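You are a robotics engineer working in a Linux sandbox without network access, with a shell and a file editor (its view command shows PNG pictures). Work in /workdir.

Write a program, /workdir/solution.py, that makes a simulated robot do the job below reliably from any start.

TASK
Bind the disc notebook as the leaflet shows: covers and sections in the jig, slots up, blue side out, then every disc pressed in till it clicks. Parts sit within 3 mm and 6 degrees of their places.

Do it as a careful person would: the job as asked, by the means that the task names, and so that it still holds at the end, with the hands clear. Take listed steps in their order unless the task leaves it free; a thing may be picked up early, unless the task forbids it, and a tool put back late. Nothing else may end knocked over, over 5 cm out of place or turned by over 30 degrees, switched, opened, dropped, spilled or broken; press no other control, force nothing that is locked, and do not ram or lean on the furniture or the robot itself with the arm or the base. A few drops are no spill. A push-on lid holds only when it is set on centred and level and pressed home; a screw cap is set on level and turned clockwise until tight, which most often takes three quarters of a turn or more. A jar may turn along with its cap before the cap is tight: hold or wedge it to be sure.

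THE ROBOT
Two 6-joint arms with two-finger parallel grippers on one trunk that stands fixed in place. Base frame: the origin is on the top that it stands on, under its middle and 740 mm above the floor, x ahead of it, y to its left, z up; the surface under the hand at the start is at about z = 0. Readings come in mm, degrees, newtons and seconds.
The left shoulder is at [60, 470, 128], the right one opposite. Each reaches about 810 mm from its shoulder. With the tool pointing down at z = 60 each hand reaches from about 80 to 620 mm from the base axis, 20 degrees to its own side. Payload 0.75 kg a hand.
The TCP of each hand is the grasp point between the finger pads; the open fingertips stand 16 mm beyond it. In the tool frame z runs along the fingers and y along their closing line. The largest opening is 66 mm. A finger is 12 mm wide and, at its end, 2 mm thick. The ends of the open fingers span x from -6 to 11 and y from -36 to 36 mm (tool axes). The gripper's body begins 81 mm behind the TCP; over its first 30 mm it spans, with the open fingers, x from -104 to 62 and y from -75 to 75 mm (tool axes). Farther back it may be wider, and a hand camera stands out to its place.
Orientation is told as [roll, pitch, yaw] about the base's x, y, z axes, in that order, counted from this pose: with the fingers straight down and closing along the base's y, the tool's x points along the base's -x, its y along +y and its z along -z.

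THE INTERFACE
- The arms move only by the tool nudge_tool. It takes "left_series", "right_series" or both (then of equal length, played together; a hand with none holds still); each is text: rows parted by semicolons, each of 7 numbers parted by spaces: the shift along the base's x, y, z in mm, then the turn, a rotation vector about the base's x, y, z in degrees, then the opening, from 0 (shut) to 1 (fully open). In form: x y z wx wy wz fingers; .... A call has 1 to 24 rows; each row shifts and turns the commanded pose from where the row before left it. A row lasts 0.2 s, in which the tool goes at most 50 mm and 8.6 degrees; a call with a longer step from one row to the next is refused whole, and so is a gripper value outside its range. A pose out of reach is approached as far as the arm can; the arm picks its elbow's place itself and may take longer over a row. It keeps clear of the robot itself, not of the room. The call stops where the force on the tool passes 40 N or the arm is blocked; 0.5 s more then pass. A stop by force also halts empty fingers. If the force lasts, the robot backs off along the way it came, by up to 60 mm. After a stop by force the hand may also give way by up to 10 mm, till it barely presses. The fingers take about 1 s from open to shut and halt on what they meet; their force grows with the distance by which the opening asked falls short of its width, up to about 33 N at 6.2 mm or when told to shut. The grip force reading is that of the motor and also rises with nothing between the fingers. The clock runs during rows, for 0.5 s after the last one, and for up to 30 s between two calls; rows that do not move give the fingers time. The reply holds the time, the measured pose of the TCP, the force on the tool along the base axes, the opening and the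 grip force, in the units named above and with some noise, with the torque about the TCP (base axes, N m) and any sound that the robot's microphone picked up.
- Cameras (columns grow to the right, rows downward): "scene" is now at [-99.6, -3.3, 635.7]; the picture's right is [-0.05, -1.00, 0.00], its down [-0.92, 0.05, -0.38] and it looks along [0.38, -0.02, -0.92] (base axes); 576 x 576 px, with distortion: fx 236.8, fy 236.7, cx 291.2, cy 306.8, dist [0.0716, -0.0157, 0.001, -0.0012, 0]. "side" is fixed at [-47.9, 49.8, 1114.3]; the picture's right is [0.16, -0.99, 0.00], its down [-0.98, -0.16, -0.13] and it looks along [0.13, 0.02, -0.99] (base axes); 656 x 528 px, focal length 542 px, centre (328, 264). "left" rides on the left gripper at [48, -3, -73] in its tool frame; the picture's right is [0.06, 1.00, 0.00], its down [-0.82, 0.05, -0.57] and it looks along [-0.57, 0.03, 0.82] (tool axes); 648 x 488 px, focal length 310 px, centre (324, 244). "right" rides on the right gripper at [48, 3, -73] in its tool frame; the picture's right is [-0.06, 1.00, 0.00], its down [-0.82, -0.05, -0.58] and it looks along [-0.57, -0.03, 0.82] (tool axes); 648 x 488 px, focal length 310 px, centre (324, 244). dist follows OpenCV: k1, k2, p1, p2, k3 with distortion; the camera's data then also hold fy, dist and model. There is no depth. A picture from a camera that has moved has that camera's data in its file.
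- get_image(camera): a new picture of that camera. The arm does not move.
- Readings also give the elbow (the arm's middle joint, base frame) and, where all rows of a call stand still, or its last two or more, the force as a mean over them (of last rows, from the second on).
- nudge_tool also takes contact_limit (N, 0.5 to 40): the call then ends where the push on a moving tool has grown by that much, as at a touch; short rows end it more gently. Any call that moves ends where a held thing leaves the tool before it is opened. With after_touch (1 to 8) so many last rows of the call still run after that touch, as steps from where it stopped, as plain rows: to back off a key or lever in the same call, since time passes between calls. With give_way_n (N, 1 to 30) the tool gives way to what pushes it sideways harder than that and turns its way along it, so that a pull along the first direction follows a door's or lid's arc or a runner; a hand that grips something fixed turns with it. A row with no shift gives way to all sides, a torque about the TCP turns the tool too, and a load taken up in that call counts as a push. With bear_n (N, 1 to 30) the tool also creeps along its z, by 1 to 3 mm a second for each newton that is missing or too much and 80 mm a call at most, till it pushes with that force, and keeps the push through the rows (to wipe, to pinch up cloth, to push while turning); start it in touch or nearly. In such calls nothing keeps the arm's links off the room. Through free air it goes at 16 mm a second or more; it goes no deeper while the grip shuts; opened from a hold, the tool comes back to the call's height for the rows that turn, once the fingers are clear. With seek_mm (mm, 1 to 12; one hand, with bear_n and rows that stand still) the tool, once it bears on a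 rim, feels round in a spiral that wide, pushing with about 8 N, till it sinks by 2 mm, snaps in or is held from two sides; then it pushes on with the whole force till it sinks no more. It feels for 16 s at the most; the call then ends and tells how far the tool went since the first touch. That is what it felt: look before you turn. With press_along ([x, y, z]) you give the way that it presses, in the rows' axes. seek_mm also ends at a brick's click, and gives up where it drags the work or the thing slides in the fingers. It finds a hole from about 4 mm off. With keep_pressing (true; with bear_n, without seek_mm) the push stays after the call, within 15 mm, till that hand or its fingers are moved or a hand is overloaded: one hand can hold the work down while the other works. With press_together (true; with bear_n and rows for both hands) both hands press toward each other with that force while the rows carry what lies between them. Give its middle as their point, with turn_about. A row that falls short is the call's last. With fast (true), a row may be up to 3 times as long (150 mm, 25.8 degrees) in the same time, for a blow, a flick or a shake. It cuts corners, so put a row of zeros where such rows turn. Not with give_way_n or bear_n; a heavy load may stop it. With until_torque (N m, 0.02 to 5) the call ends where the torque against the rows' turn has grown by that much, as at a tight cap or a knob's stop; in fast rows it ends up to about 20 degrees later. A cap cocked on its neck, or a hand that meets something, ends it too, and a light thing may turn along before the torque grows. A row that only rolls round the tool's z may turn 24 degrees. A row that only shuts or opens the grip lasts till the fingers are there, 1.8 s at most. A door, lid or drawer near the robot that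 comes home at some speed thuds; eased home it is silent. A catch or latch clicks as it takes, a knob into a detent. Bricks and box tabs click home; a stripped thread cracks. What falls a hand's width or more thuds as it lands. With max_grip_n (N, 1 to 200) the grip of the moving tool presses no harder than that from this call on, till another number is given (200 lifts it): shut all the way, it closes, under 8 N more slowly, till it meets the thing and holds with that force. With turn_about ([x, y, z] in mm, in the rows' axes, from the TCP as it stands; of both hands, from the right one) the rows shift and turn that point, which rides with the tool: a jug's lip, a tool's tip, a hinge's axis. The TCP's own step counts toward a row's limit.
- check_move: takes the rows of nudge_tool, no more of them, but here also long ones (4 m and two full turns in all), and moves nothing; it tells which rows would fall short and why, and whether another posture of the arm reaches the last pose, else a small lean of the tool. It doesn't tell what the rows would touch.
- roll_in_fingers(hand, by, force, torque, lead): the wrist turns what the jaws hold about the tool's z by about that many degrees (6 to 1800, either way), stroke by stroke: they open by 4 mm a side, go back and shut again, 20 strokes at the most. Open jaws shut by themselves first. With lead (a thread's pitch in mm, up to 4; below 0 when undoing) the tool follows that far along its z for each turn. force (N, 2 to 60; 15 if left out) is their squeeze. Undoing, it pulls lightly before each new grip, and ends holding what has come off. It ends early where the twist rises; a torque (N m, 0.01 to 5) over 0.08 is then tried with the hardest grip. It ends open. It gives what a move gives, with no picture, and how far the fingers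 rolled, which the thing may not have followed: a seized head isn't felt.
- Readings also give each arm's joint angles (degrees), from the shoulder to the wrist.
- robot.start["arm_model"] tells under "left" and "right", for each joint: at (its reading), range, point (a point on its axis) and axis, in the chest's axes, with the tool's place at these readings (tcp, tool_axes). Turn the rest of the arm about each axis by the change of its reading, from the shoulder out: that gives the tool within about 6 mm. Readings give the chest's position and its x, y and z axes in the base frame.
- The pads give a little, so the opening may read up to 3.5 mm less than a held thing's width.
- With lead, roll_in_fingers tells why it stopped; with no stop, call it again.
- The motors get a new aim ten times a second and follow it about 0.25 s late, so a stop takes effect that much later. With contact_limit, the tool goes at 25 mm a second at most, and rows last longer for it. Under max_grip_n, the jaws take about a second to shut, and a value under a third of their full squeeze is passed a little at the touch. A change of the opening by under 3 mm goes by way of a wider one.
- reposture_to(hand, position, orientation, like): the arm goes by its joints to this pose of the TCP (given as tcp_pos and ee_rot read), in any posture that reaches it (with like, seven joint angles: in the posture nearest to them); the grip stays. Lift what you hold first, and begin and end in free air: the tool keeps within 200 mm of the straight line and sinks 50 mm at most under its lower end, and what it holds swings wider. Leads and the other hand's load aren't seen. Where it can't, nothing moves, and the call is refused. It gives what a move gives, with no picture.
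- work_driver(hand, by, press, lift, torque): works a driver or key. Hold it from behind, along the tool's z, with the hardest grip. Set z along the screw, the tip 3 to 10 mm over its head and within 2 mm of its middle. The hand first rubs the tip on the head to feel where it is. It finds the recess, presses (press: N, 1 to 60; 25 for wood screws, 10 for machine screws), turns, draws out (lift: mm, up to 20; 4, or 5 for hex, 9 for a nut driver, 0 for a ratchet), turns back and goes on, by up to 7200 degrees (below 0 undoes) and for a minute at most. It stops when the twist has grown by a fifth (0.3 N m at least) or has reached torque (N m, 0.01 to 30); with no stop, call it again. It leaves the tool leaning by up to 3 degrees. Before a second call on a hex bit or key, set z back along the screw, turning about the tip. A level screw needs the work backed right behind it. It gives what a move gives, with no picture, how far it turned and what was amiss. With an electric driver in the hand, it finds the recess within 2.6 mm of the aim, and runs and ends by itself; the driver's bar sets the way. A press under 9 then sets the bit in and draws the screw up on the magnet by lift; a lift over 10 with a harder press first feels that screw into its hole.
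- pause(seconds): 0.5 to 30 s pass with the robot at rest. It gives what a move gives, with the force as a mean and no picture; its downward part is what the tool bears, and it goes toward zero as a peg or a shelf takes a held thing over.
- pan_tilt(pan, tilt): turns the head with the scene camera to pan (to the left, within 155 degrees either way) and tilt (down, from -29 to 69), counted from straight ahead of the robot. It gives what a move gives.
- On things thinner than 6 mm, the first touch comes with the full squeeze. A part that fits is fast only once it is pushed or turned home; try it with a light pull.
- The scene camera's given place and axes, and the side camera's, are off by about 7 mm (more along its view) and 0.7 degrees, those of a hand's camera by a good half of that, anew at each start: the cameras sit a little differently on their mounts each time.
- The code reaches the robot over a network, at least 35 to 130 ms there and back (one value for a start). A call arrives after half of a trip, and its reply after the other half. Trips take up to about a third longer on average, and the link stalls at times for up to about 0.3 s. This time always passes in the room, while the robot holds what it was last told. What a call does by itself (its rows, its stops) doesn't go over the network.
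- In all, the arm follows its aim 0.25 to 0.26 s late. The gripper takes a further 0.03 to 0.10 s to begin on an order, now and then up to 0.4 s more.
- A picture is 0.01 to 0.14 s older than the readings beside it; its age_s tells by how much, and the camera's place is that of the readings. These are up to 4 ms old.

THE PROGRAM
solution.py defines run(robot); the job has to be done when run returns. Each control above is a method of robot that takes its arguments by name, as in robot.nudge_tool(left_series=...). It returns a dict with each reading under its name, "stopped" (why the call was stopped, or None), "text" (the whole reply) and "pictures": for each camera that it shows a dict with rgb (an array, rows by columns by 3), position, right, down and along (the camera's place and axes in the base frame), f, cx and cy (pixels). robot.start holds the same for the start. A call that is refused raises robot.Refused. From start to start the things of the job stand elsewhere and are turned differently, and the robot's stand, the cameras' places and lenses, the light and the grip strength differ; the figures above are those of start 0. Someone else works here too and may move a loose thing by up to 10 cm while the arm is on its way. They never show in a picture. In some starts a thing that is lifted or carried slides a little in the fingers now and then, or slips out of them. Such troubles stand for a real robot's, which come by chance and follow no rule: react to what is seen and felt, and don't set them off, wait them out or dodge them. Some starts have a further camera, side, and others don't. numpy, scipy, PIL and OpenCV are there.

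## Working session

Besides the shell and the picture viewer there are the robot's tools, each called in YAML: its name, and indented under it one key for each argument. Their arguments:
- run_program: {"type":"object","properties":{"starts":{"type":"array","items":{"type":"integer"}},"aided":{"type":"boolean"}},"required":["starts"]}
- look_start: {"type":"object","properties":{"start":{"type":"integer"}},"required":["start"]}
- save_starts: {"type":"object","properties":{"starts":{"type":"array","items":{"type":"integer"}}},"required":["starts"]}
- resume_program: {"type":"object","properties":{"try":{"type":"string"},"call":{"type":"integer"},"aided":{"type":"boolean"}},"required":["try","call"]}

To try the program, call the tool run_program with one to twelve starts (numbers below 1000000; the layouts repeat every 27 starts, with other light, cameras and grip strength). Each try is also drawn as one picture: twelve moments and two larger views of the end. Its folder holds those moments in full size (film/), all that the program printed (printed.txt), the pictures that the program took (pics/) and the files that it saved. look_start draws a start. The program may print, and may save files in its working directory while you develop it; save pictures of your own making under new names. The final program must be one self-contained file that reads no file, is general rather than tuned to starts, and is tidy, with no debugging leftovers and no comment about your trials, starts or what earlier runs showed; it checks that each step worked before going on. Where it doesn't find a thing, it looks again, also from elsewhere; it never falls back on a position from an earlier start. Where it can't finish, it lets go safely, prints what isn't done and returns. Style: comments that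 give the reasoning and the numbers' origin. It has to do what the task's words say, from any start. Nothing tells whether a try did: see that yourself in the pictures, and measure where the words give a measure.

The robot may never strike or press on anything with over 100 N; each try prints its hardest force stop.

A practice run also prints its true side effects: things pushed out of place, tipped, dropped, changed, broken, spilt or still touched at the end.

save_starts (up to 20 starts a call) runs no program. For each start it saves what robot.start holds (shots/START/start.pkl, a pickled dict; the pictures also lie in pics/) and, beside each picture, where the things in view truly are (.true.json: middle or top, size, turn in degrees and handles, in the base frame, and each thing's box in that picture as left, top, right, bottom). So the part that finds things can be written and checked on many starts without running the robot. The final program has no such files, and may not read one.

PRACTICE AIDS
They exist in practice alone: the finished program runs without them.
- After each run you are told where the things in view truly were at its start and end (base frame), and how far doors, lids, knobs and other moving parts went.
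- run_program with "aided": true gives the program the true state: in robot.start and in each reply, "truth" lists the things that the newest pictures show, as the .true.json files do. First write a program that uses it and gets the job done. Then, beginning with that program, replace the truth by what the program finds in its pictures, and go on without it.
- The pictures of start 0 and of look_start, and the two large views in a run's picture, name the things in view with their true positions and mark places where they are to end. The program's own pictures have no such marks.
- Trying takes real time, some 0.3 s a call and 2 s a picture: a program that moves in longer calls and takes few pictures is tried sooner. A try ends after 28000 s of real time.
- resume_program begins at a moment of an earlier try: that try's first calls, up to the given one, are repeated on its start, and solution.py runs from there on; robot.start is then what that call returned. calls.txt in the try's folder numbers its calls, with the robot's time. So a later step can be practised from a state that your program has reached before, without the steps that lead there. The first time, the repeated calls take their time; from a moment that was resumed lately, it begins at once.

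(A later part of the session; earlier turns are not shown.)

```bash
cd /workdir && cat src/b_things.py src/c_scene.py
```

```text
# -------------------------------------------------------------------- things
# Sizes are measured on the parts themselves. The jig's frame lies on the table under its middle:
# x along the slot, y across it, z up.

PLATE = (125.0, 45.0, 10.0)         # half length, half width and top of the jig's base plate
SLOT = (89.8, 12.6, 53.0)           # half length, half width and top of the slot's straight part
MOUTH = (94.7, 17.5, 65.5)          # the same where the lead-ins end, at the jig's top
WALL = (101.6, 24.5)                # half length and half width over the walls
SCREWS = np.array([(a * 114.2, b * 31.9, 11.6) for a in (1, -1) for b in (1, -1)])
SCREW_RADIUS = 4.0
FLOOR = 12.0                        # the slot's floor

SHEET_HALF, SHEET_HEIGHT = 89.0, 100.0
NOTCHES = 25.0 * np.arange(-3, 4)   # the seven slots along a sheet's top edge
# The leaflet's steps 2 to 6, from the back of the notebook to its front, with their thickness.
SHEETS = {'black': 2.0, 'yellow': 6.0, 'white': 6.0, 'pink': 6.0, 'blue': 2.0}
TOP = FLOOR + SHEET_HEIGHT          # the sheets' top edges, in the jig and in the rack alike
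RACK_PITCH = 45.0                   # the spacing of the rack's bays

DISC_RADIUS, DISC_THICKNESS = 18.0, 5.0
DISC_HEIGHT, SEAT = 32.0, TOP + 7   # a disc's middle in the stand, and at the bottom of a notch
# The stand's pockets: a row of four and a row of three, with the discs' axes along the rows.
POCKETS = np.array([(x, -30.0, DISC_HEIGHT) for x in (-60, -20, 20, 60)]
                   + [(x, 40.0, DISC_HEIGHT) for x in (-40, 0, 40)])


def jig_shape():
    (px, py, pz), (sx, sy, sz), (mx, my, top), (wx, wy) = PLATE, SLOT, MOUTH, WALL
    edges, solids = [], [box((-px, px), (-py, py), (0, pz))]
    for a in (1, -1):
        solids.append(solid([(a * x, y, z) for y in (wy, -wy)
                             for x, z in ((sx, pz), (wx, pz), (wx, top), (mx, top), (sx, sz))]))
        solids.append(solid([(x, a * y, z) for x in (sx, -sx)
                             for y, z in ((sy, pz), (wy, pz), (wy, top), (my, top), (sy, sz))]))
        edges += [[(a * x, -y, z), (a * x, y, z)]
                  for x, y, z in (PLATE, (wx, wy, top), (mx, wy, top), (wx, wy, pz), (sx, wy, sz))]
        edges += [[(-x, a * y, z), (x, a * y, z)] for x, y, z in (PLATE, (sx, wy, top), (sx, my, top), (wx, wy, pz))]
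        for b in (1, -1):
            corners = [(wx, wy, pz), (wx, wy, top), (mx, wy, top), (sx, wy, sz), (sx, wy, top), (sx, my, top),
                       SLOT, (sx, sy, sz - 20)]
            edges += path(np.array(corners) * (a, b, 1))
    for screw in SCREWS:
        edges += path(screw + ring(SCREW_RADIUS, 8))
    return Shape(edges, solids)


def finger_shape():
    """The outline of the open fingers, in the tool frame: tip, far edge and near edge."""
    edges = []
    for s in (-1, 1):
        edges += [[(7.75, s * 33, TIP), (-2.3, s * 33, TIP)], [(-2.3, s * 33, TIP), (-9.5, s * 33, TIP - 45)],
                  [(7.75, s * 34, TIP), (13.5, s * 39.3, TIP - 22)]]
    return Shape(edges, spacing=1.0)


def sheets_shape(places):
    """Parallel sheets (colour: its y), from the middle of their slotted edges: x along these, z up."""
    edges, solids = [], []
    stops = np.r_[-SHEET_HALF, NOTCHES, SHEET_HALF]
    for colour, middle in places.items():
        faces = middle - SHEETS[colour] / 2, middle + SHEETS[colour] / 2
        solids.append(box((-SHEET_HALF, SHEET_HALF), faces, (-SHEET_HEIGHT, 0)))
        for y in faces:
            edges += [[(a + 1, y, 0), (b - 1, y, 0)] for a, b in zip(stops, stops[1:])]
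            edges += path([(-SHEET_HALF, y, -3), (-SHEET_HALF, y, -SHEET_HEIGHT), (SHEET_HALF, y, -SHEET_HEIGHT),
                           (SHEET_HALF, y, -3)])
    return Shape(edges, solids, spacing=3.0)


class DiscShape(Shape):
    """A disc about its x axis. Its rim is rounded, so only its silhouette has firm edges."""

    def __init__(self):
        circle, half = np.roll(ring(DISC_RADIUS - 0.3, 24), 1, axis=1), np.array([DISC_THICKNESS / 2 - 0.2, 0, 0])
        super().__init__(path(circle + half) + path(circle - half), [solid(np.r_[circle + half, circle - half])])
        rim = np.repeat(circle[:-1], 2, axis=0) + np.tile([0.4 * half, -0.4 * half], (24, 1))
        self.points = np.r_[self.points, rim]
        self.directions = np.r_[self.directions, np.tile([1.0, 0, 0], (len(rim), 1))]

    def outline(self, view, T, others=()):
        seen, pixels, normals = super().outline(view, T, others)
        hull = cv2.convexHull(view.project(carry(T, self.points)).astype(np.float32))
        on = np.array([cv2.pointPolygonTest(hull, tuple(map(float, p)), True) < 0.3 for p in pixels], bool)
        return seen[on], pixels[on], normals[on]


JIG = jig_shape()
DISC = DiscShape()
SHEET = {colour: sheets_shape({colour: 0}) for colour in SHEETS}
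TABS = lattice(np.r_[-84, NOTCHES[1:] - 12.5, 84], [0], [0])      # a sheet's top edge between its notches
RACK_BODY = box((-70, 70), (-115, 115), (0, 42))
STAND_BODY = box((-85, 85), (-62, 62), (0, 24))
FINGERS = finger_shape()
# A finger's extent along the tool's x, and outward from its pad, at its tip and at its root.
FINGER_SECTIONS = [((-2.3, 7.75), (0, 1.5), TIP), ((-25, 29), (0, 21), TIP - 80)]
GRIPPER_BODY = box((-104, 75), (-75, 75), (-220, -70))


# ------------------------------------------------------------ finding things

def colour_maps(view):
    """For each colour of the job, how well each pixel has it, from 0 to 1.

    Hue and saturation are taken after scaling the channels so that the table's wood, the commonest
    warm colour around the robot's foot, has its usual tint; that removes the camera's colour cast.
    """
    rgb = cv2.GaussianBlur(view.rgb.astype(np.float32), (0, 0), 0.6) + 1
    pixels = view.project(lattice(np.arange(0, 400, 8), np.arange(-400, 401, 8), [0]))
    some = at_pixels(rgb, pixels[view.shows(pixels)])
    green, blue = some[:, 1] / some[:, 0], some[:, 2] / some[:, 0]
    woody = (green > 0.62) & (green < 0.95) & (blue > 0.35) & (blue < green - 0.12) & (some[:, 0] > 60)
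    wood = np.median(some[woody], 0) if woody.sum() > 50 else np.array([160.0, 128, 88])
    rgb *= (np.array([1.0, 0.80, 0.55]) / wood).astype(np.float32)
    hue, saturation, value = cv2.split(cv2.cvtColor(rgb, cv2.COLOR_RGB2HSV))

    def rising(x, low, high):
        return np.clip((x - low) / (high - low), 0, 1)

    def near(middle, width):
        return rising(np.abs((hue - middle + 180) % 360 - 180), width + 6, width)

    lit = rising(value, 0.15, 0.3)
    return {
        'red': near(5, 11) * rising(saturation, 0.5, 0.65) * lit,
        'pink': near(335, 18) * rising(saturation, 0.15, 0.3) * lit,
        'yellow': near(54, 9) * rising(saturation, 0.38, 0.5) * lit,
        'blue': near(215, 22) * rising(saturation, 0.35, 0.5) * lit,
        'white': rising(saturation, 0.22, 0.14) * rising(value, 0.75, 1.0),
        'black': rising(value + 0.5 * saturation, 0.8, 0.55),
        'wood': near(33, 9) * rising(saturation, 0.25, 0.35) * rising(saturation, 0.8, 0.7) * rising(value, 0.2, 0.4),
        'steel': rising(saturation, 0.3, 0.18) * rising(value, 0.3, 0.45),
        'dark': rising(value, 0.6, 0.15),
    }


def spread_out(grid, points):
    """Model points at each (x, y, yaw) of the grid: an array of grid by points by 3."""
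    c, s = np.cos(np.radians(grid[:, 2:])), np.sin(np.radians(grid[:, 2:]))
    x, y, z = np.asarray(points, float).T
    return np.stack([grid[:, :1] + c * x - s * y, grid[:, 1:2] + s * x + c * y, np.tile(z, (len(grid), 1))], -1)


def search(score, xs, ys, yaws, keep=1):
    """The best distinct (x, y, yaw) on a grid, each refined, as (score, place) from the best down."""
    grid = np.stack(np.meshgrid(xs, ys, yaws, indexing='ij'), -1).reshape(-1, 3).astype(float)
    scores = np.concatenate([score(grid[k:k + 4000]) for k in range(0, len(grid), 4000)])
    steps = np.array([axis[1] - axis[0] if len(axis) > 1 else 0 for axis in (xs, ys, yaws)], float)
    nearby = lattice(*[(0, -1, 1, -2, 2)] * 3) * steps
    found = []
    for _ in range(keep):
        place = grid[np.argmax(scores)]
        scores[np.linalg.norm(grid[:, :2] - place[:2], axis=1) < 15] = -np.inf
        for size in (0.5, 0.25, 0.1):
            trial = place + nearby * size
            results = score(trial)
            place = trial[np.argmax(results)]
        found.append((float(results.max()), place))
    return sorted(found, key=lambda item: -item[0])


def around(T, shift, angle):
    """Axes for a search within `shift` mm and `angle` degrees of a pose."""
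    steps = np.arange(-shift, shift + 1, 4 if shift < 50 else 6)
    return T[0, 3] + steps, T[1, 3] + steps, yaw_of(T) + np.arange(-angle, angle + 1, 2 if shift < 50 else 4)


def colour_score(view, groups):
    """Score function from (map, model points, weight) groups: the weighted means of the maps there."""
    def score(grid):
        total = 0
        for image, points, weight in groups:
            pixels = view.project(spread_out(grid, points))
            shown = view.shows(pixels, 0)
            # Points out of sight count as nothing only once most of them are.
            total = total + weight * (at_pixels(image, pixels) * shown).sum(1) / np.maximum(shown.sum(1), 0.6 * len(points))
        return total
    return score


def edge_evidence(view, shape, T):
    """Mean contrast across the shape's edges, each point capped so that no single edge decides."""
    seen, pixels, normals = shape.outline(view, T)
    if len(seen) < 0.25 * len(shape.points):
        return 0.0
    return float(np.mean(np.minimum(find_edges(view, pixels, normals, 1)[1], 0.8)))


def jig_score(view, maps, rise=0.0):
    """Score function for the jig: a dark slot within a wooden rim, and four bright screws."""
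    along, up = np.linspace(-80, 80, 9), (0, 0, rise)
    dark = cv2.GaussianBlur(maps['dark'], (0, 0), 1.0)
    rim = np.r_[lattice(along, (-21, 21), [MOUTH[2]]), lattice((-99, 99), (-15, 0, 15), [MOUTH[2]])] + up
    plate = lattice((-115, 115), (-20, 0, 20), [PLATE[2]]) + up
    size = view.focal[0] / view.T[2, 3]     # pixels per mm, roughly
    spots = cv2.GaussianBlur(maps['steel'], (0, 0), 3 * size) - cv2.GaussianBlur(maps['steel'], (0, 0), 8 * size)
    return colour_score(view, [(dark, lattice(along, [0], [45]) + up, 1.5), (dark, rim, -1.5),
                               (maps['wood'], rim, 0.7), (maps['wood'], plate, 0.3), (spots, SCREWS + up, 3.0)])


def jig_candidates(view):
    """Poses of the jig in a wide view, likeliest first."""
    score = jig_score(view, colour_maps(view))
    found = []
    for fit, (x, y, yaw) in search(score, np.arange(50, 420, 7), np.arange(-250, 251, 10), np.arange(0, 180, 6), 6):
        # The slot's dark part shifts with the light, so the edges get several starts across it.
        for across in (-8, 0, 8):
            T = upright(x, y, 0, yaw) @ pose((0, across, 0))
            T = track([view], JIG, T, (30, 30, 4, 0.5, 0.5, 10), (4, 3, 2, 1.5)).T
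            found.append((edge_evidence(view, JIG, T) + 0.2 * fit, T))
    distinct = []
    for _, T in sorted(found, key=lambda item: -item[0]):
        if all(np.linalg.norm(T[:2, 3] - other[:2, 3]) > 40 for other in distinct):
            distinct.append(T)
    return distinct


def find_stand(view, pockets, near=None, red=None):
    """The disc stand, by the red discs in the given pockets. Returns its pose and the score (0 to 1)."""
    red = colour_maps(view)['red'] if red is None else red
    size = view.focal[0] / view.T[2, 3]     # pixels per mm, roughly
    red = cv2.GaussianBlur(cv2.dilate(red, np.ones((2, 2))), (0, 0), 2.5 * size)
    centres = POCKETS[list(pockets)]
    on = (centres[:, None] + [(0, -10, 10), (0, 0, 14), (0, 10, 10), (0, 0, 4)]).reshape(-1, 3)
    off = (POCKETS[:, None] + [(-20, 0, 8), (20, 0, 8)]).reshape(-1, 3)
    score = colour_score(view, [(red, on, 1.0), (red, off, -0.7)])
    if near is None:
        axes = np.arange(-40, 420, 8), np.arange(-440, 441, 8), np.arange(0, 360, 6)
        # Only places near something red are worth the full search.
        coarse = score

        def score(grid):
            result = np.full(len(grid), -1.0)
            first = view.project(spread_out(grid, on[1:2]))[:, 0]
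            worth = at_pixels(red, first) > 0.15
            result[worth] = coarse(grid[worth])
            return result
    else:
        axes = around(*near)
    fit, (x, y, yaw) = search(score, *axes, keep=3)[0]
    return upright(x, y, 0, yaw), fit


def find_rack(view, colours, bays=None, near=None):
    """The rack, by the coloured top edges of the sheets in it.

    Its frame has x along the sheets and y across the bays. Without `bays` (colour: bay number, -2
    to 2) every order of the colours is tried. Returns its pose, the bays and the score (0 to 1).
    """
    maps = colour_maps(view)
    # Black and white are common in the room as well, so they say less.
    weights = np.array([0.4 if colour in ('black', 'white') else 1.0 for colour in colours])
    stack = np.dstack([cv2.GaussianBlur(maps[colour], (0, 0), 0.8) for colour in colours]) * weights / weights.sum()
    along = np.linspace(-80, 80, 6)
    on = lattice(along, [0], (TOP - 2, TOP - 12))
    off = np.r_[lattice(along, [0], [TOP + 12]), lattice((-98, 98), [0], (TOP - 2, TOP - 12))]
    points = np.concatenate([np.r_[on, off] + (0, RACK_PITCH * bay, 0) for bay in range(-2, 3)])
    signs = np.r_[np.full(len(on), 1 / len(on)), np.full(len(off), -0.8 / len(off))]
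    orders = np.array([[bays[colour] + 2 for colour in colours]] if bays
                      else list(itertools.permutations(range(5), len(colours))))

    def by_order(grid):
        pixels = view.project(spread_out(grid, points))
        values = at_pixels(stack, pixels) * view.shows(pixels, 0)[..., None]
        fits = np.einsum('gbpc,p->gbc', values.reshape(len(grid), 5, len(signs), -1), signs)
        return fits[:, orders, np.arange(len(colours))].sum(-1)

    if near is None:
        axes = np.arange(0, 400, 8), np.arange(-400, 401, 12), np.arange(0, 360 if bays else 180, 5)
        coloured = stack[..., weights == 1].sum(-1)
        coloured = cv2.dilate(coloured, np.ones((7, 7))) > 0.5 / weights.sum()
        middles = lattice([0], RACK_PITCH * np.arange(-2, 3), [TOP - 5])

        def score(grid):
            # Only places with a strong colour in some bay are worth the full test.
            worth = at_pixels(coloured, view.project(spread_out(grid, middles))).sum(1) >= min(2, len(colours))
            result = np.full(len(grid), -1.0)
            result[worth] = by_order(grid[worth]).max(1) if worth.any() else 0
            return result
    else:
        axes = around(*near)

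        def score(grid):
            return by_order(grid).max(1)
    fit, place = search(score, *axes, keep=4)[0]
    order = orders[np.argmax(by_order(place[None])[0])] - 2
    return upright(place[0], place[1], 0, place[2]), dict(zip(colours, order.tolist())), fit



def colour_at(views, colour, points, hidden_by=()):
    """How well the model points that the views show have a colour, from 0 to 1."""
    values = [[]]
    for view in views:
        pixels = view.project(points)
        seen = view.shows(pixels) & ~blocked(points, view.T[:3, 3], hidden_by)
        values.append(at_pixels(colour_maps(view)[colour], pixels[seen]))
    values = np.concatenate(values)
    return float(values.mean()) if len(values) else 0.0


def find_pack(view, jig, front):
    """The white section's top edge in the jig, from above. Returns its pose and the score (0 to 1).

    Across the slot it is the band between a pink and a yellow one; along it, the notches are
    dark lines.
    """
    maps = colour_maps(view)
    pink, yellow = (cv2.GaussianBlur(maps[colour], (0, 0), 1.5) for colour in ('pink', 'yellow'))
    light = view.soft.max(2)
    lines = np.clip((cv2.GaussianBlur(light, (0, 0), 5) - cv2.GaussianBlur(light, (0, 0), 1.2)) / 2, -1, 1)
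    tabs = (TABS[:, :1] + (-3, 0, 3)).ravel()

    def band(*ys):
        return lattice(tabs, front * np.array(ys), [TOP])

    across = colour_score(view, [(pink, band(3.6, 5, 7), 0.5), (yellow, band(-3.6, -5, -7), 0.5),
                                 (pink + yellow, band(-2.4, 0, 2.4), -1.0)])
    along = colour_score(view, [(lines, lattice(NOTCHES, np.arange(-7, 8, 2), [TOP - 1]), 0.3)])

    def score(grid):
        places = np.c_[carry(jig, grid * (1, 1, 0))[:, :2], yaw_of(jig) + grid[:, 2]]
        return across(places) + along(places)

    fit, (x, y, yaw) = search(score, np.arange(-4, 4.1), np.arange(-12, 12.1), np.arange(-1, 1.1, 0.5))[0]
    return jig @ upright(x, y, TOP, yaw), fit


def held_disc(view, tool):
    """The middle of the disc between the pads in the tool frame, or None.

    The hand's camera lies in the disc's plane, so it sees a red bar whose two ends are tangents.
    """
    eye = carry(inverse(tool), view.T[:3, 3]) * (1, 0, 1)
    pads = np.array([PAD_X, 0, TIP - 4]) - eye
    angles = np.arctan2(pads[0], pads[2]) + np.radians(np.arange(-25, 25.01, 0.05))    # 4 to a pixel
    rays = np.column_stack([np.sin(angles), 0 * angles, np.cos(angles)])
    points = eye + np.linalg.norm(pads) * rays + lattice([0], (-0.6, -0.3, 0, 0.3, 0.6), [0])[:, None]
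    colours = between_pixels(view.soft, view.project(carry(tool, points))).mean(0)
    # Highlights on the rim leave short gaps in the bar.
    red = (colours[:, 0] > 1.3 * colours[:, 1:].max(1) + 0.3).astype(np.uint8)
    gaps = np.flatnonzero(cv2.morphologyEx(red[None], cv2.MORPH_CLOSE, np.ones((1, 101)))[0] == 0)
    steps, middle = np.arange(len(rays)), len(rays) // 2
    if middle in gaps or not len(gaps) or not gaps[0] < middle < gaps[-1]:
        return None
    # The rim mirrors its background, so the true end is the strong edge near where the red ends.
    slope = np.linalg.norm(np.roll(colours, 2, 0) - np.roll(colours, -2, 0), axis=1)
    first, last = (np.argmax(slope * np.exp(-((steps - end) / 30) ** 2))
                   for end in (gaps[gaps < middle][-1], gaps[gaps > middle][0]))
    centre = eye + unit(rays[first] + rays[last]) * DISC_RADIUS / np.sin(max(angles[last] - angles[first], 0.01) / 2)
    return centre if np.linalg.norm(centre - eye - pads) < DISC_RADIUS + 4 else None
```

```bash
cd /workdir && cat src/d_calib.py src/e_job.py
```

```text
# --------------------------------------------------------------- calibration

def fit_mount(pictures, mount):
    """The hand camera's pose in the tool frame, from the outline of the open fingers.

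    The fingers are dark and stand still in the picture, so the brightest value of each pixel over
    several pictures shows them on a clean, light ground.
    """
    view = View({**pictures[0], 'rgb': np.max([p['rgb'] for p in pictures], 0)}, mount)
    light = cv2.GaussianBlur(np.minimum(view.soft.max(2), 11), (0, 0), 1.5)
    _, pixels, normals = FINGERS.outline(view, np.eye(4))
    # Each normal is turned to point away from its own finger's axis.
    axis = view.project(FINGERS.points * [0, 1, 1] + [PAD_X, 0, -3])
    outward = normals * np.sign(((pixels - axis) * normals).sum(1, keepdims=True))
    shifts = lattice(*[np.arange(-15, 15.1, 1.5)] * 3)
    pixels = view.project(FINGERS.points + shifts[:, None])
    contrast = (at_pixels(light, pixels + 4 * outward) - at_pixels(light, pixels - 4 * outward)).mean(1)
    T = pose(shifts[np.argmax(contrast)])
    fit = track([view], FINGERS, T, (6, 6, 6, 0.3, 0.3, 0.3), (5, 3, 2, 2))
    return inverse(fit.T) @ mount, fit.share


def best_track(views, shape, starts, spread, kicks, enough, reaches=(8, 6, 4, 3, 2, 2), others=(), tries=60):
    """Track from several first guesses, then from kicks off the best one until the share is `enough`.

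    Parallel edges a few millimetres apart trap a single fit; a kick of that size frees it.
    """
    best = max((track(views, shape, T, spread, reaches, others) for T in starts), key=lambda fit: fit.share)
    for kick in np.random.default_rng(0).normal(size=(tries, 6)):
        if best.share >= enough:
            break
        fit = track(views, shape, best.T @ twist(kick * kicks), spread, reaches, others)
        best = max(best, fit, key=lambda fit: fit.share)
    return best


def lock_on_jig(view, guess):
    """The jig's pose in a near view whose camera may be off by centimetres and degrees."""
    maps, steps = colour_maps(view), np.arange(-48, 49, 4)
    starts = [upright(x, y, rise, yaw) for rise in (-16, 0, 16)
              for _, (x, y, yaw) in search(jig_score(view, maps, rise), guess[0, 3] + steps, guess[1, 3] + steps,
                                           yaw_of(guess) + np.arange(-10, 11, 2), 2)]
    fit = best_track([view], JIG, starts, (20, 20, 20, 5, 5, 5), (6, 5, 8, 2.5, 2.5, 0.7), 0.8, tries=120)
    return track([view], JIG, fit.T, (20, 20, 20, 5, 5, 5), (3, 2, 2))


def adjust(arms, sightings, jig):
    """Fit the arms' joint zeros, their cameras' aim and the jig's place to sightings of the jig.

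    A sighting is (side, joint readings, the jig's pose in the camera, its covariance). The jig
    stands level on the table. Returns its pose and each sighting's misfit, in standard deviations.
    """
    tips = pose((0, 0, TIP))
    # Beside the picture's own doubt, the arm's flex differs a little from pose to pose.
    flex = np.diag([0.4, 0.4, 0.4, 0.15, 0.15, 0.15]) ** 2
    whiteners = [np.linalg.cholesky(np.linalg.inv(4 * s[3] + flex)).T for s in sightings]
    # Joint zeros may be off by degrees; the camera is tied to the fingertips by their outline.
    doubt = np.r_[np.full(6, 2.0), np.full(3, 0.3), np.full(3, 0.5)]

    def unpack(x):
        own = dict(zip(arms, x[3:].reshape(-1, 12)))
        mounts = {side: tips @ twist(own[side][6:]) @ inverse(tips) @ arms[side].fitted_mount for side in arms}
        return upright(x[0], x[1], 0, x[2]), own, mounts

    def misfits(x):
        T, own, mounts = unpack(x)
        return np.array([W @ gap(np.eye(4), inverse(T) @ arms[side].chain(q + own[side][:6])[0] @ mounts[side] @ seen)
                         for W, (side, q, seen, _) in zip(whiteners, sightings)])

    first = np.r_[jig[:2, 3], yaw_of(jig), np.concatenate([np.r_[a.zeros, np.zeros(6)] for a in arms.values()])]
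    x = least_squares(lambda x: np.r_[misfits(x).ravel(), (x[3:].reshape(-1, 12) / doubt).ravel(),
                                      (x[:3] - first[:3]) / (15, 15, 2)], first, loss='soft_l1', f_scale=2).x
    jig, own, mounts = unpack(x)
    for side, arm in arms.items():
        arm.zeros, arm.mount = own[side][:6], mounts[side]
    return jig, np.sqrt(np.mean(misfits(x) ** 2, 1))


# ------------------------------------------------------------------- the job

TRAVEL = 330.0      # TCP height that clears the leaflet (265 mm) on the way from and to the parking place
CARRY = TOP + 14    # a carried sheet's lower edge
GRIP_DEPTH = 18.0   # how far the fingertips reach down a sheet: well past its notches, 11 mm deep
# The lean keeps the wrist within reach when a sheet is held high over the jig.
SHEET_GRIP = tips_at((0, 0, -GRIP_DEPTH), (-1, 0), 18)


def disc_grip(lean=0.0):
    """The fingertips go 2 mm past a disc's middle, and so stay 5 mm above the sheets."""
    return tips_at((0, 0, -2), (0, 1), lean)


class Bench:
    """The two arms and what is known of the things on the table.

    The jig's frame is turned so that its x points to the rack's end of it, and the rack's x points
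    the same way.
    """

    def __init__(self, robot):
        self.link = Link(robot)
        self.arms = {side: Arm(self.link, side) for side in ('left', 'right')}
        self.sightings = []
        self.jig = self.rack = self.stand = self.bays = self.sheet_side = self.disc_side = None
        self.front = None                       # the side of the jig (+1 or -1 along y) that blue will face
        self.watch = np.eye(4)                  # corrects the watching hand's camera to the jig
        self.stacked = []
        self.pockets = list(range(len(POCKETS)))
        self.bound = []
        self.drift = np.zeros(3)                # how far pressing has led the hand astray so far

    @property
    def sheet_arm(self):
        return self.arms[self.sheet_side]

    @property
    def disc_arm(self):
        return self.arms[self.disc_side]

    @property
    def outward(self):
        """The jig's side (+1 or -1 along y) that is away from the robot."""
        return np.sign(self.jig[0, 1])

    def at_jig(self, position, ahead, lean=0.0):
        """A tool pose given in the jig's frame."""
        return self.jig @ tool_pose(position, ahead, lean)

    def park(self, arm):
        """Straight up, then out to the arm's own side."""
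        now = arm.pose()
        own = 1 if arm.side == 'left' else -1
        arm.move(pose((*now[:2, 3], max(now[2, 3], TRAVEL)), now[:3, :3]),
                 tool_pose((290, own * 440, TRAVEL), (1, 0)), step=45)

    def head_views(self):
        """The head's view straight ahead and, for as long as the caller goes on, to the sides."""
        for pan, tilt in ((0, 68), (30, 68), (-30, 68), (0, 55), (60, 68), (-60, 68)):
            if np.abs(np.subtract(self.link.now['head pan, tilt'], (pan, tilt))).max() > 2:
                self.link.call('pan_tilt', pan=pan, tilt=tilt)
            yield View(self.link.picture('scene'))

    def survey(self):
        """Find the jig, the rack and the stand, and share out the work between the arms."""
        start = self.link.now['pictures']
        for arm in self.arms.values():
            self.park(arm)
        for view in self.head_views():
            if self.jig is None:
                jig = jig_candidates(view)[0]
                self.jig = upright(*jig[:2, 3], 0, yaw_of(jig)) if edge_evidence(view, JIG, jig) > 0.47 else None
            if self.rack is None:
                rack, self.bays, fit = find_rack(view, list(SHEETS))
                self.rack = rack if fit > 0.4 else None
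            if self.stand is None:
                stand, fit = find_stand(view, range(len(POCKETS)))
                self.stand = stand if fit > 0.7 else None
            if not any(T is None for T in (self.jig, self.rack, self.stand)):
                break
        else:
            raise Unfinished('the jig, the sheets and the discs were not all found')
        self.sheet_side, self.disc_side = ('left', 'right')[::1 if self.rack[1, 3] > self.stand[1, 3] else -1]
        if carry(inverse(self.jig), self.rack[:3, 3])[0] < 0:
            self.jig = self.jig @ upright(0, 0, 0, 180)
        if self.rack[:3, 0] @ self.jig[:3, 0] < 0:
            self.rack = self.rack @ upright(0, 0, 0, 180)
            self.bays = {colour: -bay for colour, bay in self.bays.items()}
        return start

    def sight_jig(self, arm):
        view = arm.look()
        fit = lock_on_jig(view, self.jig)
        if fit.share > 0.68:
            self.sightings.append((arm.side, arm.joints(), inverse(view.T) @ fit.T, fit.covariance))
        return fit.share

    def calibrate(self, arm, end, first_picture):
        """Look at the jig from several poses over the arm's own end of it (+1 or -1 along x)."""
        pictures = [first_picture, self.link.picture(arm.side)]
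        arm.move(self.at_jig((end * 150, 0, TRAVEL - 30), (-end, 0)), step=45)
        pictures.append(self.link.picture(arm.side))
        arm.move(self.at_jig((end * 90, 0, 220), (-end, 0)))
        pictures.append(self.link.picture(arm.side))
        arm.fitted_mount, share = fit_mount(pictures, arm.mount)
        arm.mount = arm.fitted_mount
        note('mount', share)
        outward = self.outward
        looks = [(90, 0, 220, 0, 0), (110, 30, 190, -0.25, 10), (70, 0, 175, 0.25, -8), (140, 15, 190, 0, 24),
                 (60, 20, 185, -0.1, 0), (85, 0, 175, 0.1, 5)]
        for along, across, z, sideways, lean in looks:
            arm.move(self.at_jig((end * along, outward * across, z), (-end, outward * sideways), lean))
            note('sight', self.sight_jig(arm))
        if arm is self.disc_arm:
            for along, across, z in ((40, 0, 200), (-40, 10, 180), (0, 25, 170)):
                arm.move(self.at_jig((end * along, outward * across, z), (0, outward)))
                note('sight', self.sight_jig(arm))
        self.jig, misfit = adjust(self.arms, self.sightings, self.jig)
        note('jig', self.jig[:2, 3], yaw_of(self.jig), misfit, arm.zeros, gap(arm.fitted_mount, arm.mount))
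        arm.move(self.at_jig((end * 200, outward * 15, 230), (-end, 0)))
```

```bash
cd /workdir && cat src/f_sheets.py src/g_discs.py
```

```text
    # ---------------------------------------------------------------- sheets

    def in_rack(self):
        return [colour for colour in SHEETS if colour not in self.stacked]

    def bay(self, colour):
        return self.rack @ pose((0, RACK_PITCH * self.bays[colour], TOP))

    def sight_sheet(self, colour):
        """Look at a sheet in the rack from both sides. Returns its pose, or None if it is not there."""
        arm, left, views, starts = self.sheet_arm, self.in_rack(), [], [raised(self.rack, TOP)]
        for side in (18, -18):
            arm.move(self.bay(colour) @ tool_pose((60, side, 83), (-1, 0)))
            views.append(arm.look())
            starts.append(raised(find_rack(views[-1], left, self.bays, (self.rack, 24, 8))[0], TOP))
        # The sheets as a whole give the rack's place; one may then lean by 2 degrees in its bay.
        whole = best_track(views, sheets_shape({c: RACK_PITCH * self.bays[c] for c in left}), starts,
                           (6, 6, 1.5, 0.3, 0.5, 3), (3, 3, 1, 0, 0, 1), 0.8, tries=10,
                           others=placed(self.rack, [RACK_BODY]))
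        note('rack', whole.T[:3, 3], yaw_of(whole.T), whole.share)
        if whole.share < 0.45:
            return None
        self.rack = upright(*whole.T[:2, 3], 0, yaw_of(whole.T))
        others = placed(self.rack, [RACK_BODY]) + [solid for c in left if c != colour
                                                   for solid in placed(self.bay(c), SHEET[c].solids)]
        fit = best_track(views, SHEET[colour], [self.bay(colour)], (3, 3, 1, 2, 0.5, 0.7), (2, 2, 0, 1, 0, 0.3),
                         0.85, others=others, tries=12)
        match = colour_at(views, colour, carry(fit.T, TABS))
        note(colour, gap(np.eye(4), inverse(self.bay(colour)) @ fit.T), fit.share, match)
        if fit.share < 0.55 or match < 0.3:
            return None
        if self.front is None:
            cover = self.bay('blue')
            side = np.sign(carry(inverse(cover), views[0].T[:3, 3])[1])
            face = carry(cover, lattice(np.arange(-80, 81, 10), [1.5 * side], (-15, -25, -35)))
            between = [solid for c in left for solid in placed(self.bay(c), SHEET[c].solids)]
            self.front = side if colour_at(views[:1], 'blue', face, between) > 0.4 else -side
            note('front', self.front, colour_at(views[:1], 'blue', face, between))
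        return upright(*fit.T[:3, 3], yaw_of(fit.T))

    def seek_rack(self):
        """Find the rack again, from the head, after someone has moved it."""
        self.park(self.sheet_arm)
        for view in self.head_views():
            rack, _, fit = find_rack(view, self.in_rack(), self.bays, (self.rack, 120, 40))
            note('seek rack', rack[:2, 3], yaw_of(rack), fit)
            if fit > 0.35:
                self.rack = rack
                break
        self.sheet_arm.move(self.rack @ tool_pose((60, 0, TRAVEL - 50), (-1, 0)), step=45)

    def hover_over_sheet(self, colour):
        """Bring the open fingers just above a sheet in the rack. Returns the pose in which to grip it."""
        arm = self.sheet_arm
        for _ in range(5):
            arm.opening = FULL_OPENING
            sheet = self.sight_sheet(colour)
            if sheet is None:
                self.seek_rack()
                continue
            arm.opening = 36            # passes between the neighbours, 45 mm to either side
            arm.move(raised(sheet, 60) @ SHEET_GRIP)
            arm.settle(raised(sheet, 32) @ SHEET_GRIP, 1.0)
            view = arm.look()
            fit = track([view], SHEET[colour], sheet, (1, 2, 1, 2, 0.5, 0.7), others=placed(self.rack, [RACK_BODY]))
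            note('last look', gap(sheet, fit.T), fit.share, colour_at([view], colour, carry(fit.T, TABS)))
            if fit.share > 0.4 and colour_at([view], colour, carry(fit.T, TABS)) > 0.3:
                return sheet @ SHEET_GRIP
            arm.move(raised(sheet, 90) @ SHEET_GRIP)
        raise Unfinished(f'the {colour} sheet was not found')

    def take_sheet(self, colour):
        arm = self.sheet_arm
        for _ in range(3):
            grip = self.hover_over_sheet(colour)
            if arm.lower(grip, step=10) and arm.take(SHEETS[colour]):
                note('taken', gap(grip, arm.pose()), arm.held_width)
                return arm.move(raised(grip, 45), raised(grip, CARRY - FLOOR), step=25)
            note('missed', arm.reading('opening'))
            arm.grip(36)
            arm.move(raised(grip, 90))
        raise Unfinished(f'the {colour} sheet could not be gripped')

    def take_post(self):
        """Put the disc hand where its camera sees the jig's front, and tie that camera to the jig."""
        arm, side = self.disc_arm, self.front
        arm.move(self.at_jig((-200, 150 * side, 230), (4, -3 * side), 10),
                 self.at_jig((-200, 150 * side, 115), (4, -3 * side), 27))
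        fit = best_track([arm.look()], JIG, [self.jig], (5, 5, 5, 1.5, 1.5, 1.5), (3, 3, 3, 0.5, 0.5, 0.5), 0.72,
                         tries=20)
        note('post', gap(self.jig, fit.T), fit.share)
        self.watch = self.jig @ inverse(fit.T) if fit.share > 0.55 else np.eye(4)

    def watch_sheet(self, colour, starts, spread, kicks):
        """Track a sheet at the jig in a new picture from the watching hand."""
        view = self.disc_arm.look()
        view.T = self.watch @ view.T
        return best_track([view], SHEET[colour], starts, spread, kicks, 0.85, tries=25,
                          others=self.sheet_arm.solids()[:2] + placed(self.jig, JIG.solids))

    def sheet_grip(self, colour, grip):
        """The tool's pose on the held sheet as it is now: it can slide and turn between the pads."""
        expected = self.sheet_arm.pose() @ inverse(grip)
        fit = self.watch_sheet(colour, [expected], (10, 0.8, 10, 0.8, 10, 0.8), (5, 0, 5, 0, 5, 0))
        change = gap(np.eye(4), inverse(expected) @ fit.T)
        note('in hand', change, fit.share)
        return inverse(twist(change * (1, 0, 1, 0, 1, 0))) @ grip if fit.share > 0.6 else grip

    def in_slot(self, y, z, lean=0.0):
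        """A sheet's pose with its lower edge at y (toward the front) and z, leaning back by `lean`."""
        return self.jig @ pose((0, self.front * y, z), turn((self.front * lean, 0, 0))) @ pose((0, 0, SHEET_HEIGHT))

    def insert_sheet(self, colour):
        """Carry the held sheet to the jig and set it in front of the others."""
        arm, thickness, grip = self.sheet_arm, SHEETS[colour], SHEET_GRIP
        behind = sum(SHEETS[c] for c in self.stacked)
        tight, room = behind + thickness / 2 - SLOT[1], 2 * SLOT[1] - behind - thickness
        if behind:
            # It is let go where the rear fingertip is still above the sheets behind it.
            y, lean, drop = tight + min(0.7 * room, 6.5), 0.7, GRIP_DEPTH + 1
        else:
            # The first cover is too thin to stand, so it is left leaning on the rear wall.
            y, lean, drop = tight + 4.5, 3.5, 2
        # Across first and then along the slot, which keeps well away from the robot's post.
        along = max(carry(inverse(self.jig), arm.pose()[:3, 3])[0], 150)
        above = self.in_slot(tight + 9, CARRY)
        arm.move(above @ pose((along, 0, 0)) @ grip, above @ grip, step=25)
        for _ in range(3):
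            grip = self.sheet_grip(colour, grip)
            arm.settle(self.in_slot(tight + 9, TOP + 8) @ grip, 1.0)
            if arm.lower(self.in_slot(tight + 8, TOP - 14) @ grip, 9):
                arm.move(self.in_slot(y + 1, MOUTH[2] + 16) @ grip, step=12)
                grip = self.sheet_grip(colour, grip)
                arm.settle(self.in_slot(y, MOUTH[2] + 7) @ grip)
                depth = carry(grip, (PAD_X, 0, TIP))[2] + GRIP_DEPTH if behind else 0
                arm.lower(self.in_slot(y, FLOOR + drop - depth, lean) @ grip)
                low = carry(arm.pose() @ inverse(grip), (0, 0, -SHEET_HEIGHT))[2]
                note('lowered', gap(arm.planned(), arm.pose()), arm.reading('contact_force'), low)
                if low < SLOT[2] - 6:
                    arm.grip(thickness + 7)
                    arm.move(raised(arm.planned(), GRIP_DEPTH + 22), step=10)
                    self.stacked.append(colour)
                    return
            note('held up')
            arm.move(raised(arm.planned(), CARRY - carry(arm.planned() @ inverse(grip), (0, 0, -SHEET_HEIGHT))[2]),
                     above @ grip, step=15)
        raise Unfinished(f'the {colour} sheet would not go into the jig')

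    def square_up(self, y):
        """Pinch the sheets in the jig together, which stands them upright with their middle at y."""
        arm = self.sheet_arm
        pinch = self.in_slot(y, FLOOR - 8) @ SHEET_GRIP
        arm.opening = FULL_OPENING
        arm.move(raised(pinch, 50))
        arm.lower(raised(pinch, 8), 9)
        arm.settle(pinch, 0.5)
        note('pinch', gap(pinch, arm.pose()), arm.grip(0), gap(pinch, arm.pose()))
        arm.grip(0)
        arm.grip(sum(SHEETS[c] for c in self.stacked) + 24)
        arm.move(raised(pinch, 55), step=12)

    def press_sheet(self, top):
        """Push down a sheet that has stuck, with the shut fingertips across its top edge."""
        arm = self.sheet_arm
        x, y, _ = carry(inverse(self.jig) @ top, (12.5, 0, 0))
        press = self.jig @ tips_at((x, y, TOP), (0, self.outward))
        height = top[2, 3] - TOP + 15
        arm.opening = 0
        arm.move(raised(arm.planned(), height), raised(press, height + 10))
        arm.settle(raised(press, height))
        arm.move(raised(press, -16), step=4, free=False)        # about 12 N
        arm.move(raised(press, 45), step=12)

    def seat_sheet(self, colour):
        """Square up the pack, and see that its newest sheet is down and leaves the way in free."""
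        pack = sum(SHEETS[c] for c in self.stacked)
        middle = 0.0 if len(self.stacked) == len(SHEETS) else pack / 2 - SLOT[1] + 0.8
        y = middle + (pack - SHEETS[colour]) / 2
        for attempt in range(5):
            if len(self.stacked) > 1:
                self.square_up(middle)
            starts = [self.in_slot(y + dy, FLOOR + dz, lean) for dy, lean in ((0, 0), (3, 6), (0, -5))
                      for dz in (0, 8, 18)]
            fit = self.watch_sheet(colour, starts, (0.7, 3, 5, 3, 1, 0.5), (0, 2, 4, 2, 0, 0))
            x, top_y, top_z = carry(inverse(self.jig), fit.T[:3, 3])
            note('seated', x, self.front * top_y - y, top_z, fit.share)
            tr(self, 'cover', 0); tr(self, 'section', 0)
            if fit.share > 0.5 and top_z > TOP + 3:
                self.press_sheet(fit.T)
            elif fit.share > 0.5 and (self.front * top_y < y + 5 or colour == 'blue'):
                return
            elif len(self.stacked) == 1:
                self.square_up(middle - 2)
        raise Unfinished(f'the {colour} sheet does not stand in its place')

    def centre_pack(self):
        """Stand the white section over the slot's middle, since the discs take their places from it."""
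        arm, aim = self.sheet_arm, 0.0
        for attempt in range(4):
            arm.opening = FULL_OPENING
            arm.move(self.at_jig((85, 0, 190), (-1, 0)))
            top, fit = find_pack(arm.look(), self.jig, self.front)
            y = self.front * carry(inverse(self.jig), top[:3, 3])[1]
            note('pack', y, fit)
            if fit > 0.4 and abs(y) < 1.3 + 0.3 * attempt:
                return
            aim = np.clip(aim - 0.3 * y, -2.5, 2.5)
            self.square_up(aim)

    def stack_sheets(self):
        for colour in self.in_rack():
            if self.front is None:
                self.sight_sheet(colour)
                self.take_post()
            self.take_sheet(colour)
            self.insert_sheet(colour)
            self.seat_sheet(colour)
            checkpoint(self, colour)
        self.centre_pack()
        checkpoint(self, 'centred')

    # ----------------------------------------------------------------- discs

    def pocket(self, number):
        """A disc's pose in the stand, turned so that its y points away from the robot."""
        T = self.stand @ pose(POCKETS[number])
        return T if T[0, 1] > 0 else T @ upright(0, 0, 0, 180)

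    def sight_disc(self, number):
        """Look at a disc in the stand from both sides. Returns its pose, or None if it is not there."""
        arm, views = self.disc_arm, []
        for side in (25, -25):
            arm.move(self.pocket(number) @ tool_pose((side, 22, 100), (0, 1)))
            views.append(arm.look())
            stand, fit = find_stand(views[-1], self.pockets, (self.stand, 20, 9))
            note('stand', stand[:2, 3], yaw_of(stand), fit)
            if fit < 0.6:
                return None
            self.stand = stand
        fit = best_track([view.redness() for view in views], DISC, [self.pocket(number)], (5, 5, 2, 0.01, 4, 3),
                         (2, 2, 1, 0, 2, 1), 0.85, others=self.around_disc(number), tries=10)
        note('disc', number, gap(self.pocket(number), fit.T), fit.share)
        return upright(*fit.T[:3, 3], yaw_of(fit.T)) if fit.share > 0.55 else None

    def around_disc(self, number):
        return placed(self.stand, [STAND_BODY]) + [solid for other in self.pockets if other != number
                                                   for solid in placed(self.pocket(other), DISC.solids)]

    def seek_stand(self):
        """Find the stand again, from the head, after someone has moved it."""
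        self.park(self.disc_arm)
        for view in self.head_views():
            stand, fit = find_stand(view, self.pockets, (self.stand, 120, 42))
            note('seek stand', stand[:2, 3], yaw_of(stand), fit)
            if fit > 0.6:
                self.stand = stand
                break
        self.disc_arm.move(tool_pose((*self.stand[:2, 3], TRAVEL - 80), (1, 0)), step=45)

    def hover_over_disc(self, number):
        """Bring the open fingers just above a disc in the stand. Returns the pose in which to grip it."""
        arm = self.disc_arm
        for _ in range(5):
            arm.opening = FULL_OPENING
            disc = self.sight_disc(number)
            if disc is None:
                self.seek_stand()
                continue
            arm.opening = 24            # passes between the neighbours, 40 mm to either side
            arm.move(raised(disc, 55) @ disc_grip())
            arm.settle(raised(disc, 28) @ disc_grip(), 1.0)
            fit = track([arm.look().redness()], DISC, disc, (1.5, 1.5, 1, 0.01, 2, 2), others=self.around_disc(number))
            note('last look', gap(disc, fit.T), fit.share)
            if fit.share > 0.5:
                return disc @ disc_grip()
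            arm.move(raised(disc, 80) @ disc_grip())
        raise Unfinished('a disc was not found')

    def take_disc(self):
        arm = self.disc_arm
        for _ in range(3):
            grip = self.hover_over_disc(self.pockets[0])
            if arm.lower(grip, step=8) and arm.take(DISC_THICKNESS):
                note('taken', gap(grip, arm.pose()), arm.held_width)
                self.pockets.pop(0)
                return arm.move(raised(grip, 30), raised(grip, SEAT + 30 - DISC_HEIGHT), step=25)
            note('missed', arm.reading('opening'))
            arm.grip(24)
            arm.move(raised(grip, 80))
        raise Unfinished('a disc could not be gripped')

    def press_disc(self, notch):
        """Carry the held disc along the pack to a notch and press it in until it clicks."""
        arm = self.disc_arm
        turned = upright(0, 0, 0, 0 if self.outward > 0 else 180)
        seat = self.jig @ pose((notch, 0, SEAT)) @ turned
        # The far notches are in reach only with the wrist drawn back toward the robot.
        grip = disc_grip(next((lean for lean in range(0, 25, 4) if arm.reaches(raised(seat, 22) @ disc_grip(lean))), 25))
        arm.move(self.jig @ pose((-140, 0, SEAT + 30)) @ turned @ grip, raised(seat, 24) @ grip, step=25)
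        clicks = self.link.clicks
        for across in (0, 0, 2, -2, 4, -4):
            arm.settle(raised(seat, 20) @ grip, 1.0)
            view, tool = arm.look(), arm.pose()
            centre = held_disc(view, tool)
            top, fit = find_pack(view, self.jig, self.front)
            note('held', centre, 'pack', gap(self.jig, top), fit)
            tr(self, 'binding', 100); tr(self, 'white')
            if centre is not None:
                grip = pose(-grip[:3, :3] @ centre, grip[:3, :3])
            if fit > 0.3:
                seat = top @ pose((notch, 0, SEAT - TOP)) @ turned
            goal = seat @ pose((0, across, 0)) @ grip
            arm.settle(shifted(goal, (0, 0, 15) - self.drift), 0.5)
            note('over', (inverse(self.jig)[:3, :3] @ gap(goal, arm.pose())[:3]))
            for depth in (7, 16):       # about 5 and 14 N
                arm.move(shifted(goal, (0, 0, -depth) - self.drift), step=3, free=False)
                miss = gap(goal, arm.pose())[:3]
                note('press', inverse(self.jig)[:3, :3] @ miss, arm.reading('contact_force'))
                if self.link.clicks > clicks:
                    break
            if miss[2] < 3:
                self.drift = np.clip(self.drift + 0.6 * miss * (1, 1, 0), -3, 3)
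            if self.link.clicks > clicks:
                arm.move(shifted(goal, (0, 0, -2) - self.drift), step=5, free=False)
                arm.grip(16)
                arm.move(raised(arm.planned(), 30), step=8)
                self.bound.append(notch)
                return
            arm.move(raised(goal, 20), step=6)
        raise Unfinished('a disc did not click in')

    def bind_discs(self):
        # From the rack's end, as on the leaflet; no disc then has to pass over another.
        for notch in NOTCHES[::-1]:
            if notch not in self.bound:
                self.take_disc()
                self.press_disc(notch)
                self.disc_arm.move(self.at_jig((-140, 0, SEAT + 50), (0, self.outward)), step=35)
                checkpoint(self, f'disc {len(self.bound)}')
```

```bash
cd /workdir && cat dev/mk.sh dev/m1.py dev/wrap.py dev/lib.py; ls runs | tail -20
```

```text
#!/bin/bash
# usage: mk.sh main.py  -> development build in solution.py
cd /workdir; cat src/[a-y]_*.py dev/wrap.py $1 > solution.py; python3 -m py_compile solution.py
def main(robot):
    b=Bench(robot)
    start=b.survey(); b.calibrate(b.sheet_arm,1,start[b.sheet_side]); b.calibrate(b.disc_arm,-1,start[b.disc_side])
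    checkpoint(b,'calibrated')
    b.stack_sheets()
    b.park(b.sheet_arm); b.disc_arm.move(raised(b.disc_arm.planned(),70))
    b.bind_discs()
    b.park(b.disc_arm)


# ---- development wrapper
import pickle, os, time, traceback, sys
np.set_printoptions(precision=2,suppress=True,linewidth=200,floatmode='fixed')
LOG=[]; BASE=[0]; CHECK={}
def note(*a):
    print(f'[{BASE[0]+len(LOG)}]',*[round(float(x),2) if isinstance(x,(float,np.floating)) else x for x in a])
class Logged:
    def __init__(s,robot): s._r=robot; s.start=robot.start; s.Refused=robot.Refused
    def __getattr__(s,name):
        def call(**k):
            try: r=getattr(s._r,name)(**k)
            except s.Refused as e:
                LOG.append((name,k,{'refused':str(e)})); note('REFUSED',name,e); raise
            LOG.append((name,k,r))
            if r.get('stopped'): note('STOP',r['stopped'])
            for line in r.get('text','').split('\n'):
                if line.strip() and not line.startswith(('time_s','left','right','chest','head','taken')): note('TEXT',line[:300])
            return r
        return call
def _plain(o): return pickle.dumps({k:v for k,v in vars(o).items() if k not in('link','arms')})
def checkpoint(b,name=''):
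    n=BASE[0]+len(LOG); note('CHECKPOINT',name)
    CHECK[n]=(_plain(b),{s:_plain(a) for s,a in b.arms.items()},{k:v for k,v in b.link.now.items() if k!='pictures'})
def restore(cls,robot,state):
    b=cls.__new__(cls); b.link=Link(robot); b.link.now=state[2]; vars(b).update(pickle.loads(state[0])); b.arms={}
    for s,d in state[1].items():
        a=b.arms[s]=Arm.__new__(Arm); a.link=b.link; vars(a).update(pickle.loads(d))
    return b
def resumed(cls,robot,run,n):
    BASE[0]=n
    return restore(cls,robot,pickle.load(open(f'/workdir/runs/{run}/check.pkl','rb'))[n])
def run(robot):
    r=Logged(robot)
    try: main(r)
    except Exception: traceback.print_exc(file=sys.stdout)
    finally:
        pickle.dump((robot.start,LOG,BASE[0]),open('log.pkl','wb')); pickle.dump(CHECK,open('check.pkl','wb'))
def tr(b,name,near=None):
    for t in [x for x in LOG if 'truth' in x[2]][-1:] and [x for x in LOG if 'truth' in x[2]][-1][2]['truth']:
        if name in t['name'] and (near is None or t['centre'][2]>near and np.linalg.norm(t['centre'][:2]-b.jig[:2,3])<100): note('   truth',t['name'],t['centre'],t['yaw'],t['tilt'],t['foot_top_z'])
import sys,pickle,json,time,os,glob
exec(''.join(open(f).read() for f in sorted(glob.glob('/workdir/src/[a-y]_*.py'))))
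np.set_printoptions(precision=2,suppress=True,linewidth=190,floatmode='fixed')
def truth(i):
    t={}
    for c in ['scene','side','left','right']:
        f=f'/workdir/shots/{i}/pics/000_{c}.true.json'
        if os.path.exists(f):
            for th in json.load(open(f))['things']: t[(th['name'],tuple(th['centre']))]=th
    return list(t.values())
class Fake:
    def __init__(s,st): s.start=st
def draw(view,items,s=2,pts=()):
    im=cv2.resize(view.rgb,None,fx=s,fy=s,interpolation=cv2.INTER_CUBIC)
    h=cv2.resize(view.hidden.astype(np.uint8),None,fx=s,fy=s); im[(cv2.dilate(h,np.ones((3,3)))-h)>0]=(255,0,255)
    for it in items:
        _,px,_=it[0].outline(view,it[1],it[2] if len(it)>2 else ())
        for p in px: cv2.circle(im,tuple(np.round((p+.5)*s-.5).astype(int)),1,(0,255,0),-1)
    for p in pts: cv2.circle(im,tuple(np.round((view.project(np.array(p,float))+.5)*s-.5).astype(int)),2,(0,255,255),-1)
    return im
def save(ims,cols=2,f='/workdir/pics/z.png'):
    ims=list(ims); H=max(i.shape[0] for i in ims); W=max(i.shape[1] for i in ims)
    ims=[np.pad(i,((0,H-i.shape[0]),(0,W-i.shape[1]),(0,0))) for i in ims]
    ims+=[ims[0]*0]*(-len(ims)%cols)
    cv2.imwrite(f,np.vstack([np.hstack(ims[k:k+cols]) for k in range(0,len(ims),cols)])[...,::-1])
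def load(*parts):
    st=None; log=[]
    for run in parts:
        d=pickle.load(open(f'/workdir/runs/{run}/log.pkl','rb')); base=d[2] if len(d)>2 else 0
        st=st or d[0]; log=log[:base]+d[1]
    return st,log
exec(open('/workdir/dev/wrap.py').read())
def state(run,n,cls=None):
    return restore(cls or Bench,Fake(None),pickle.load(open(f'/workdir/runs/{run}/check.pkl','rb'))[n])
def view_at(b,log,n):
    """view of call n (1-based) with the bench's calibration"""
    name,k,r=log[n-1]; b.link.now=[x[2] for x in log[:n] if 'left_tcp_pos' in x[2]][-1]
    b.link.picture=lambda c:r['pictures'][c]
    return b.arms[k['camera']].look() if k['camera'] in b.arms else View(r['pictures'][k['camera']])
def pics_of(log,first=1,cam=None): return [i+1 for i,x in enumerate(log) if x[0]=='get_image' and i+1>=first and cam in(None,x[1]['camera'])]
003_start12
004_start0
005_start0
006_start0
007_start0
008_start0
009_start0
010_start0
011_start0
012_start0
013_start0
```

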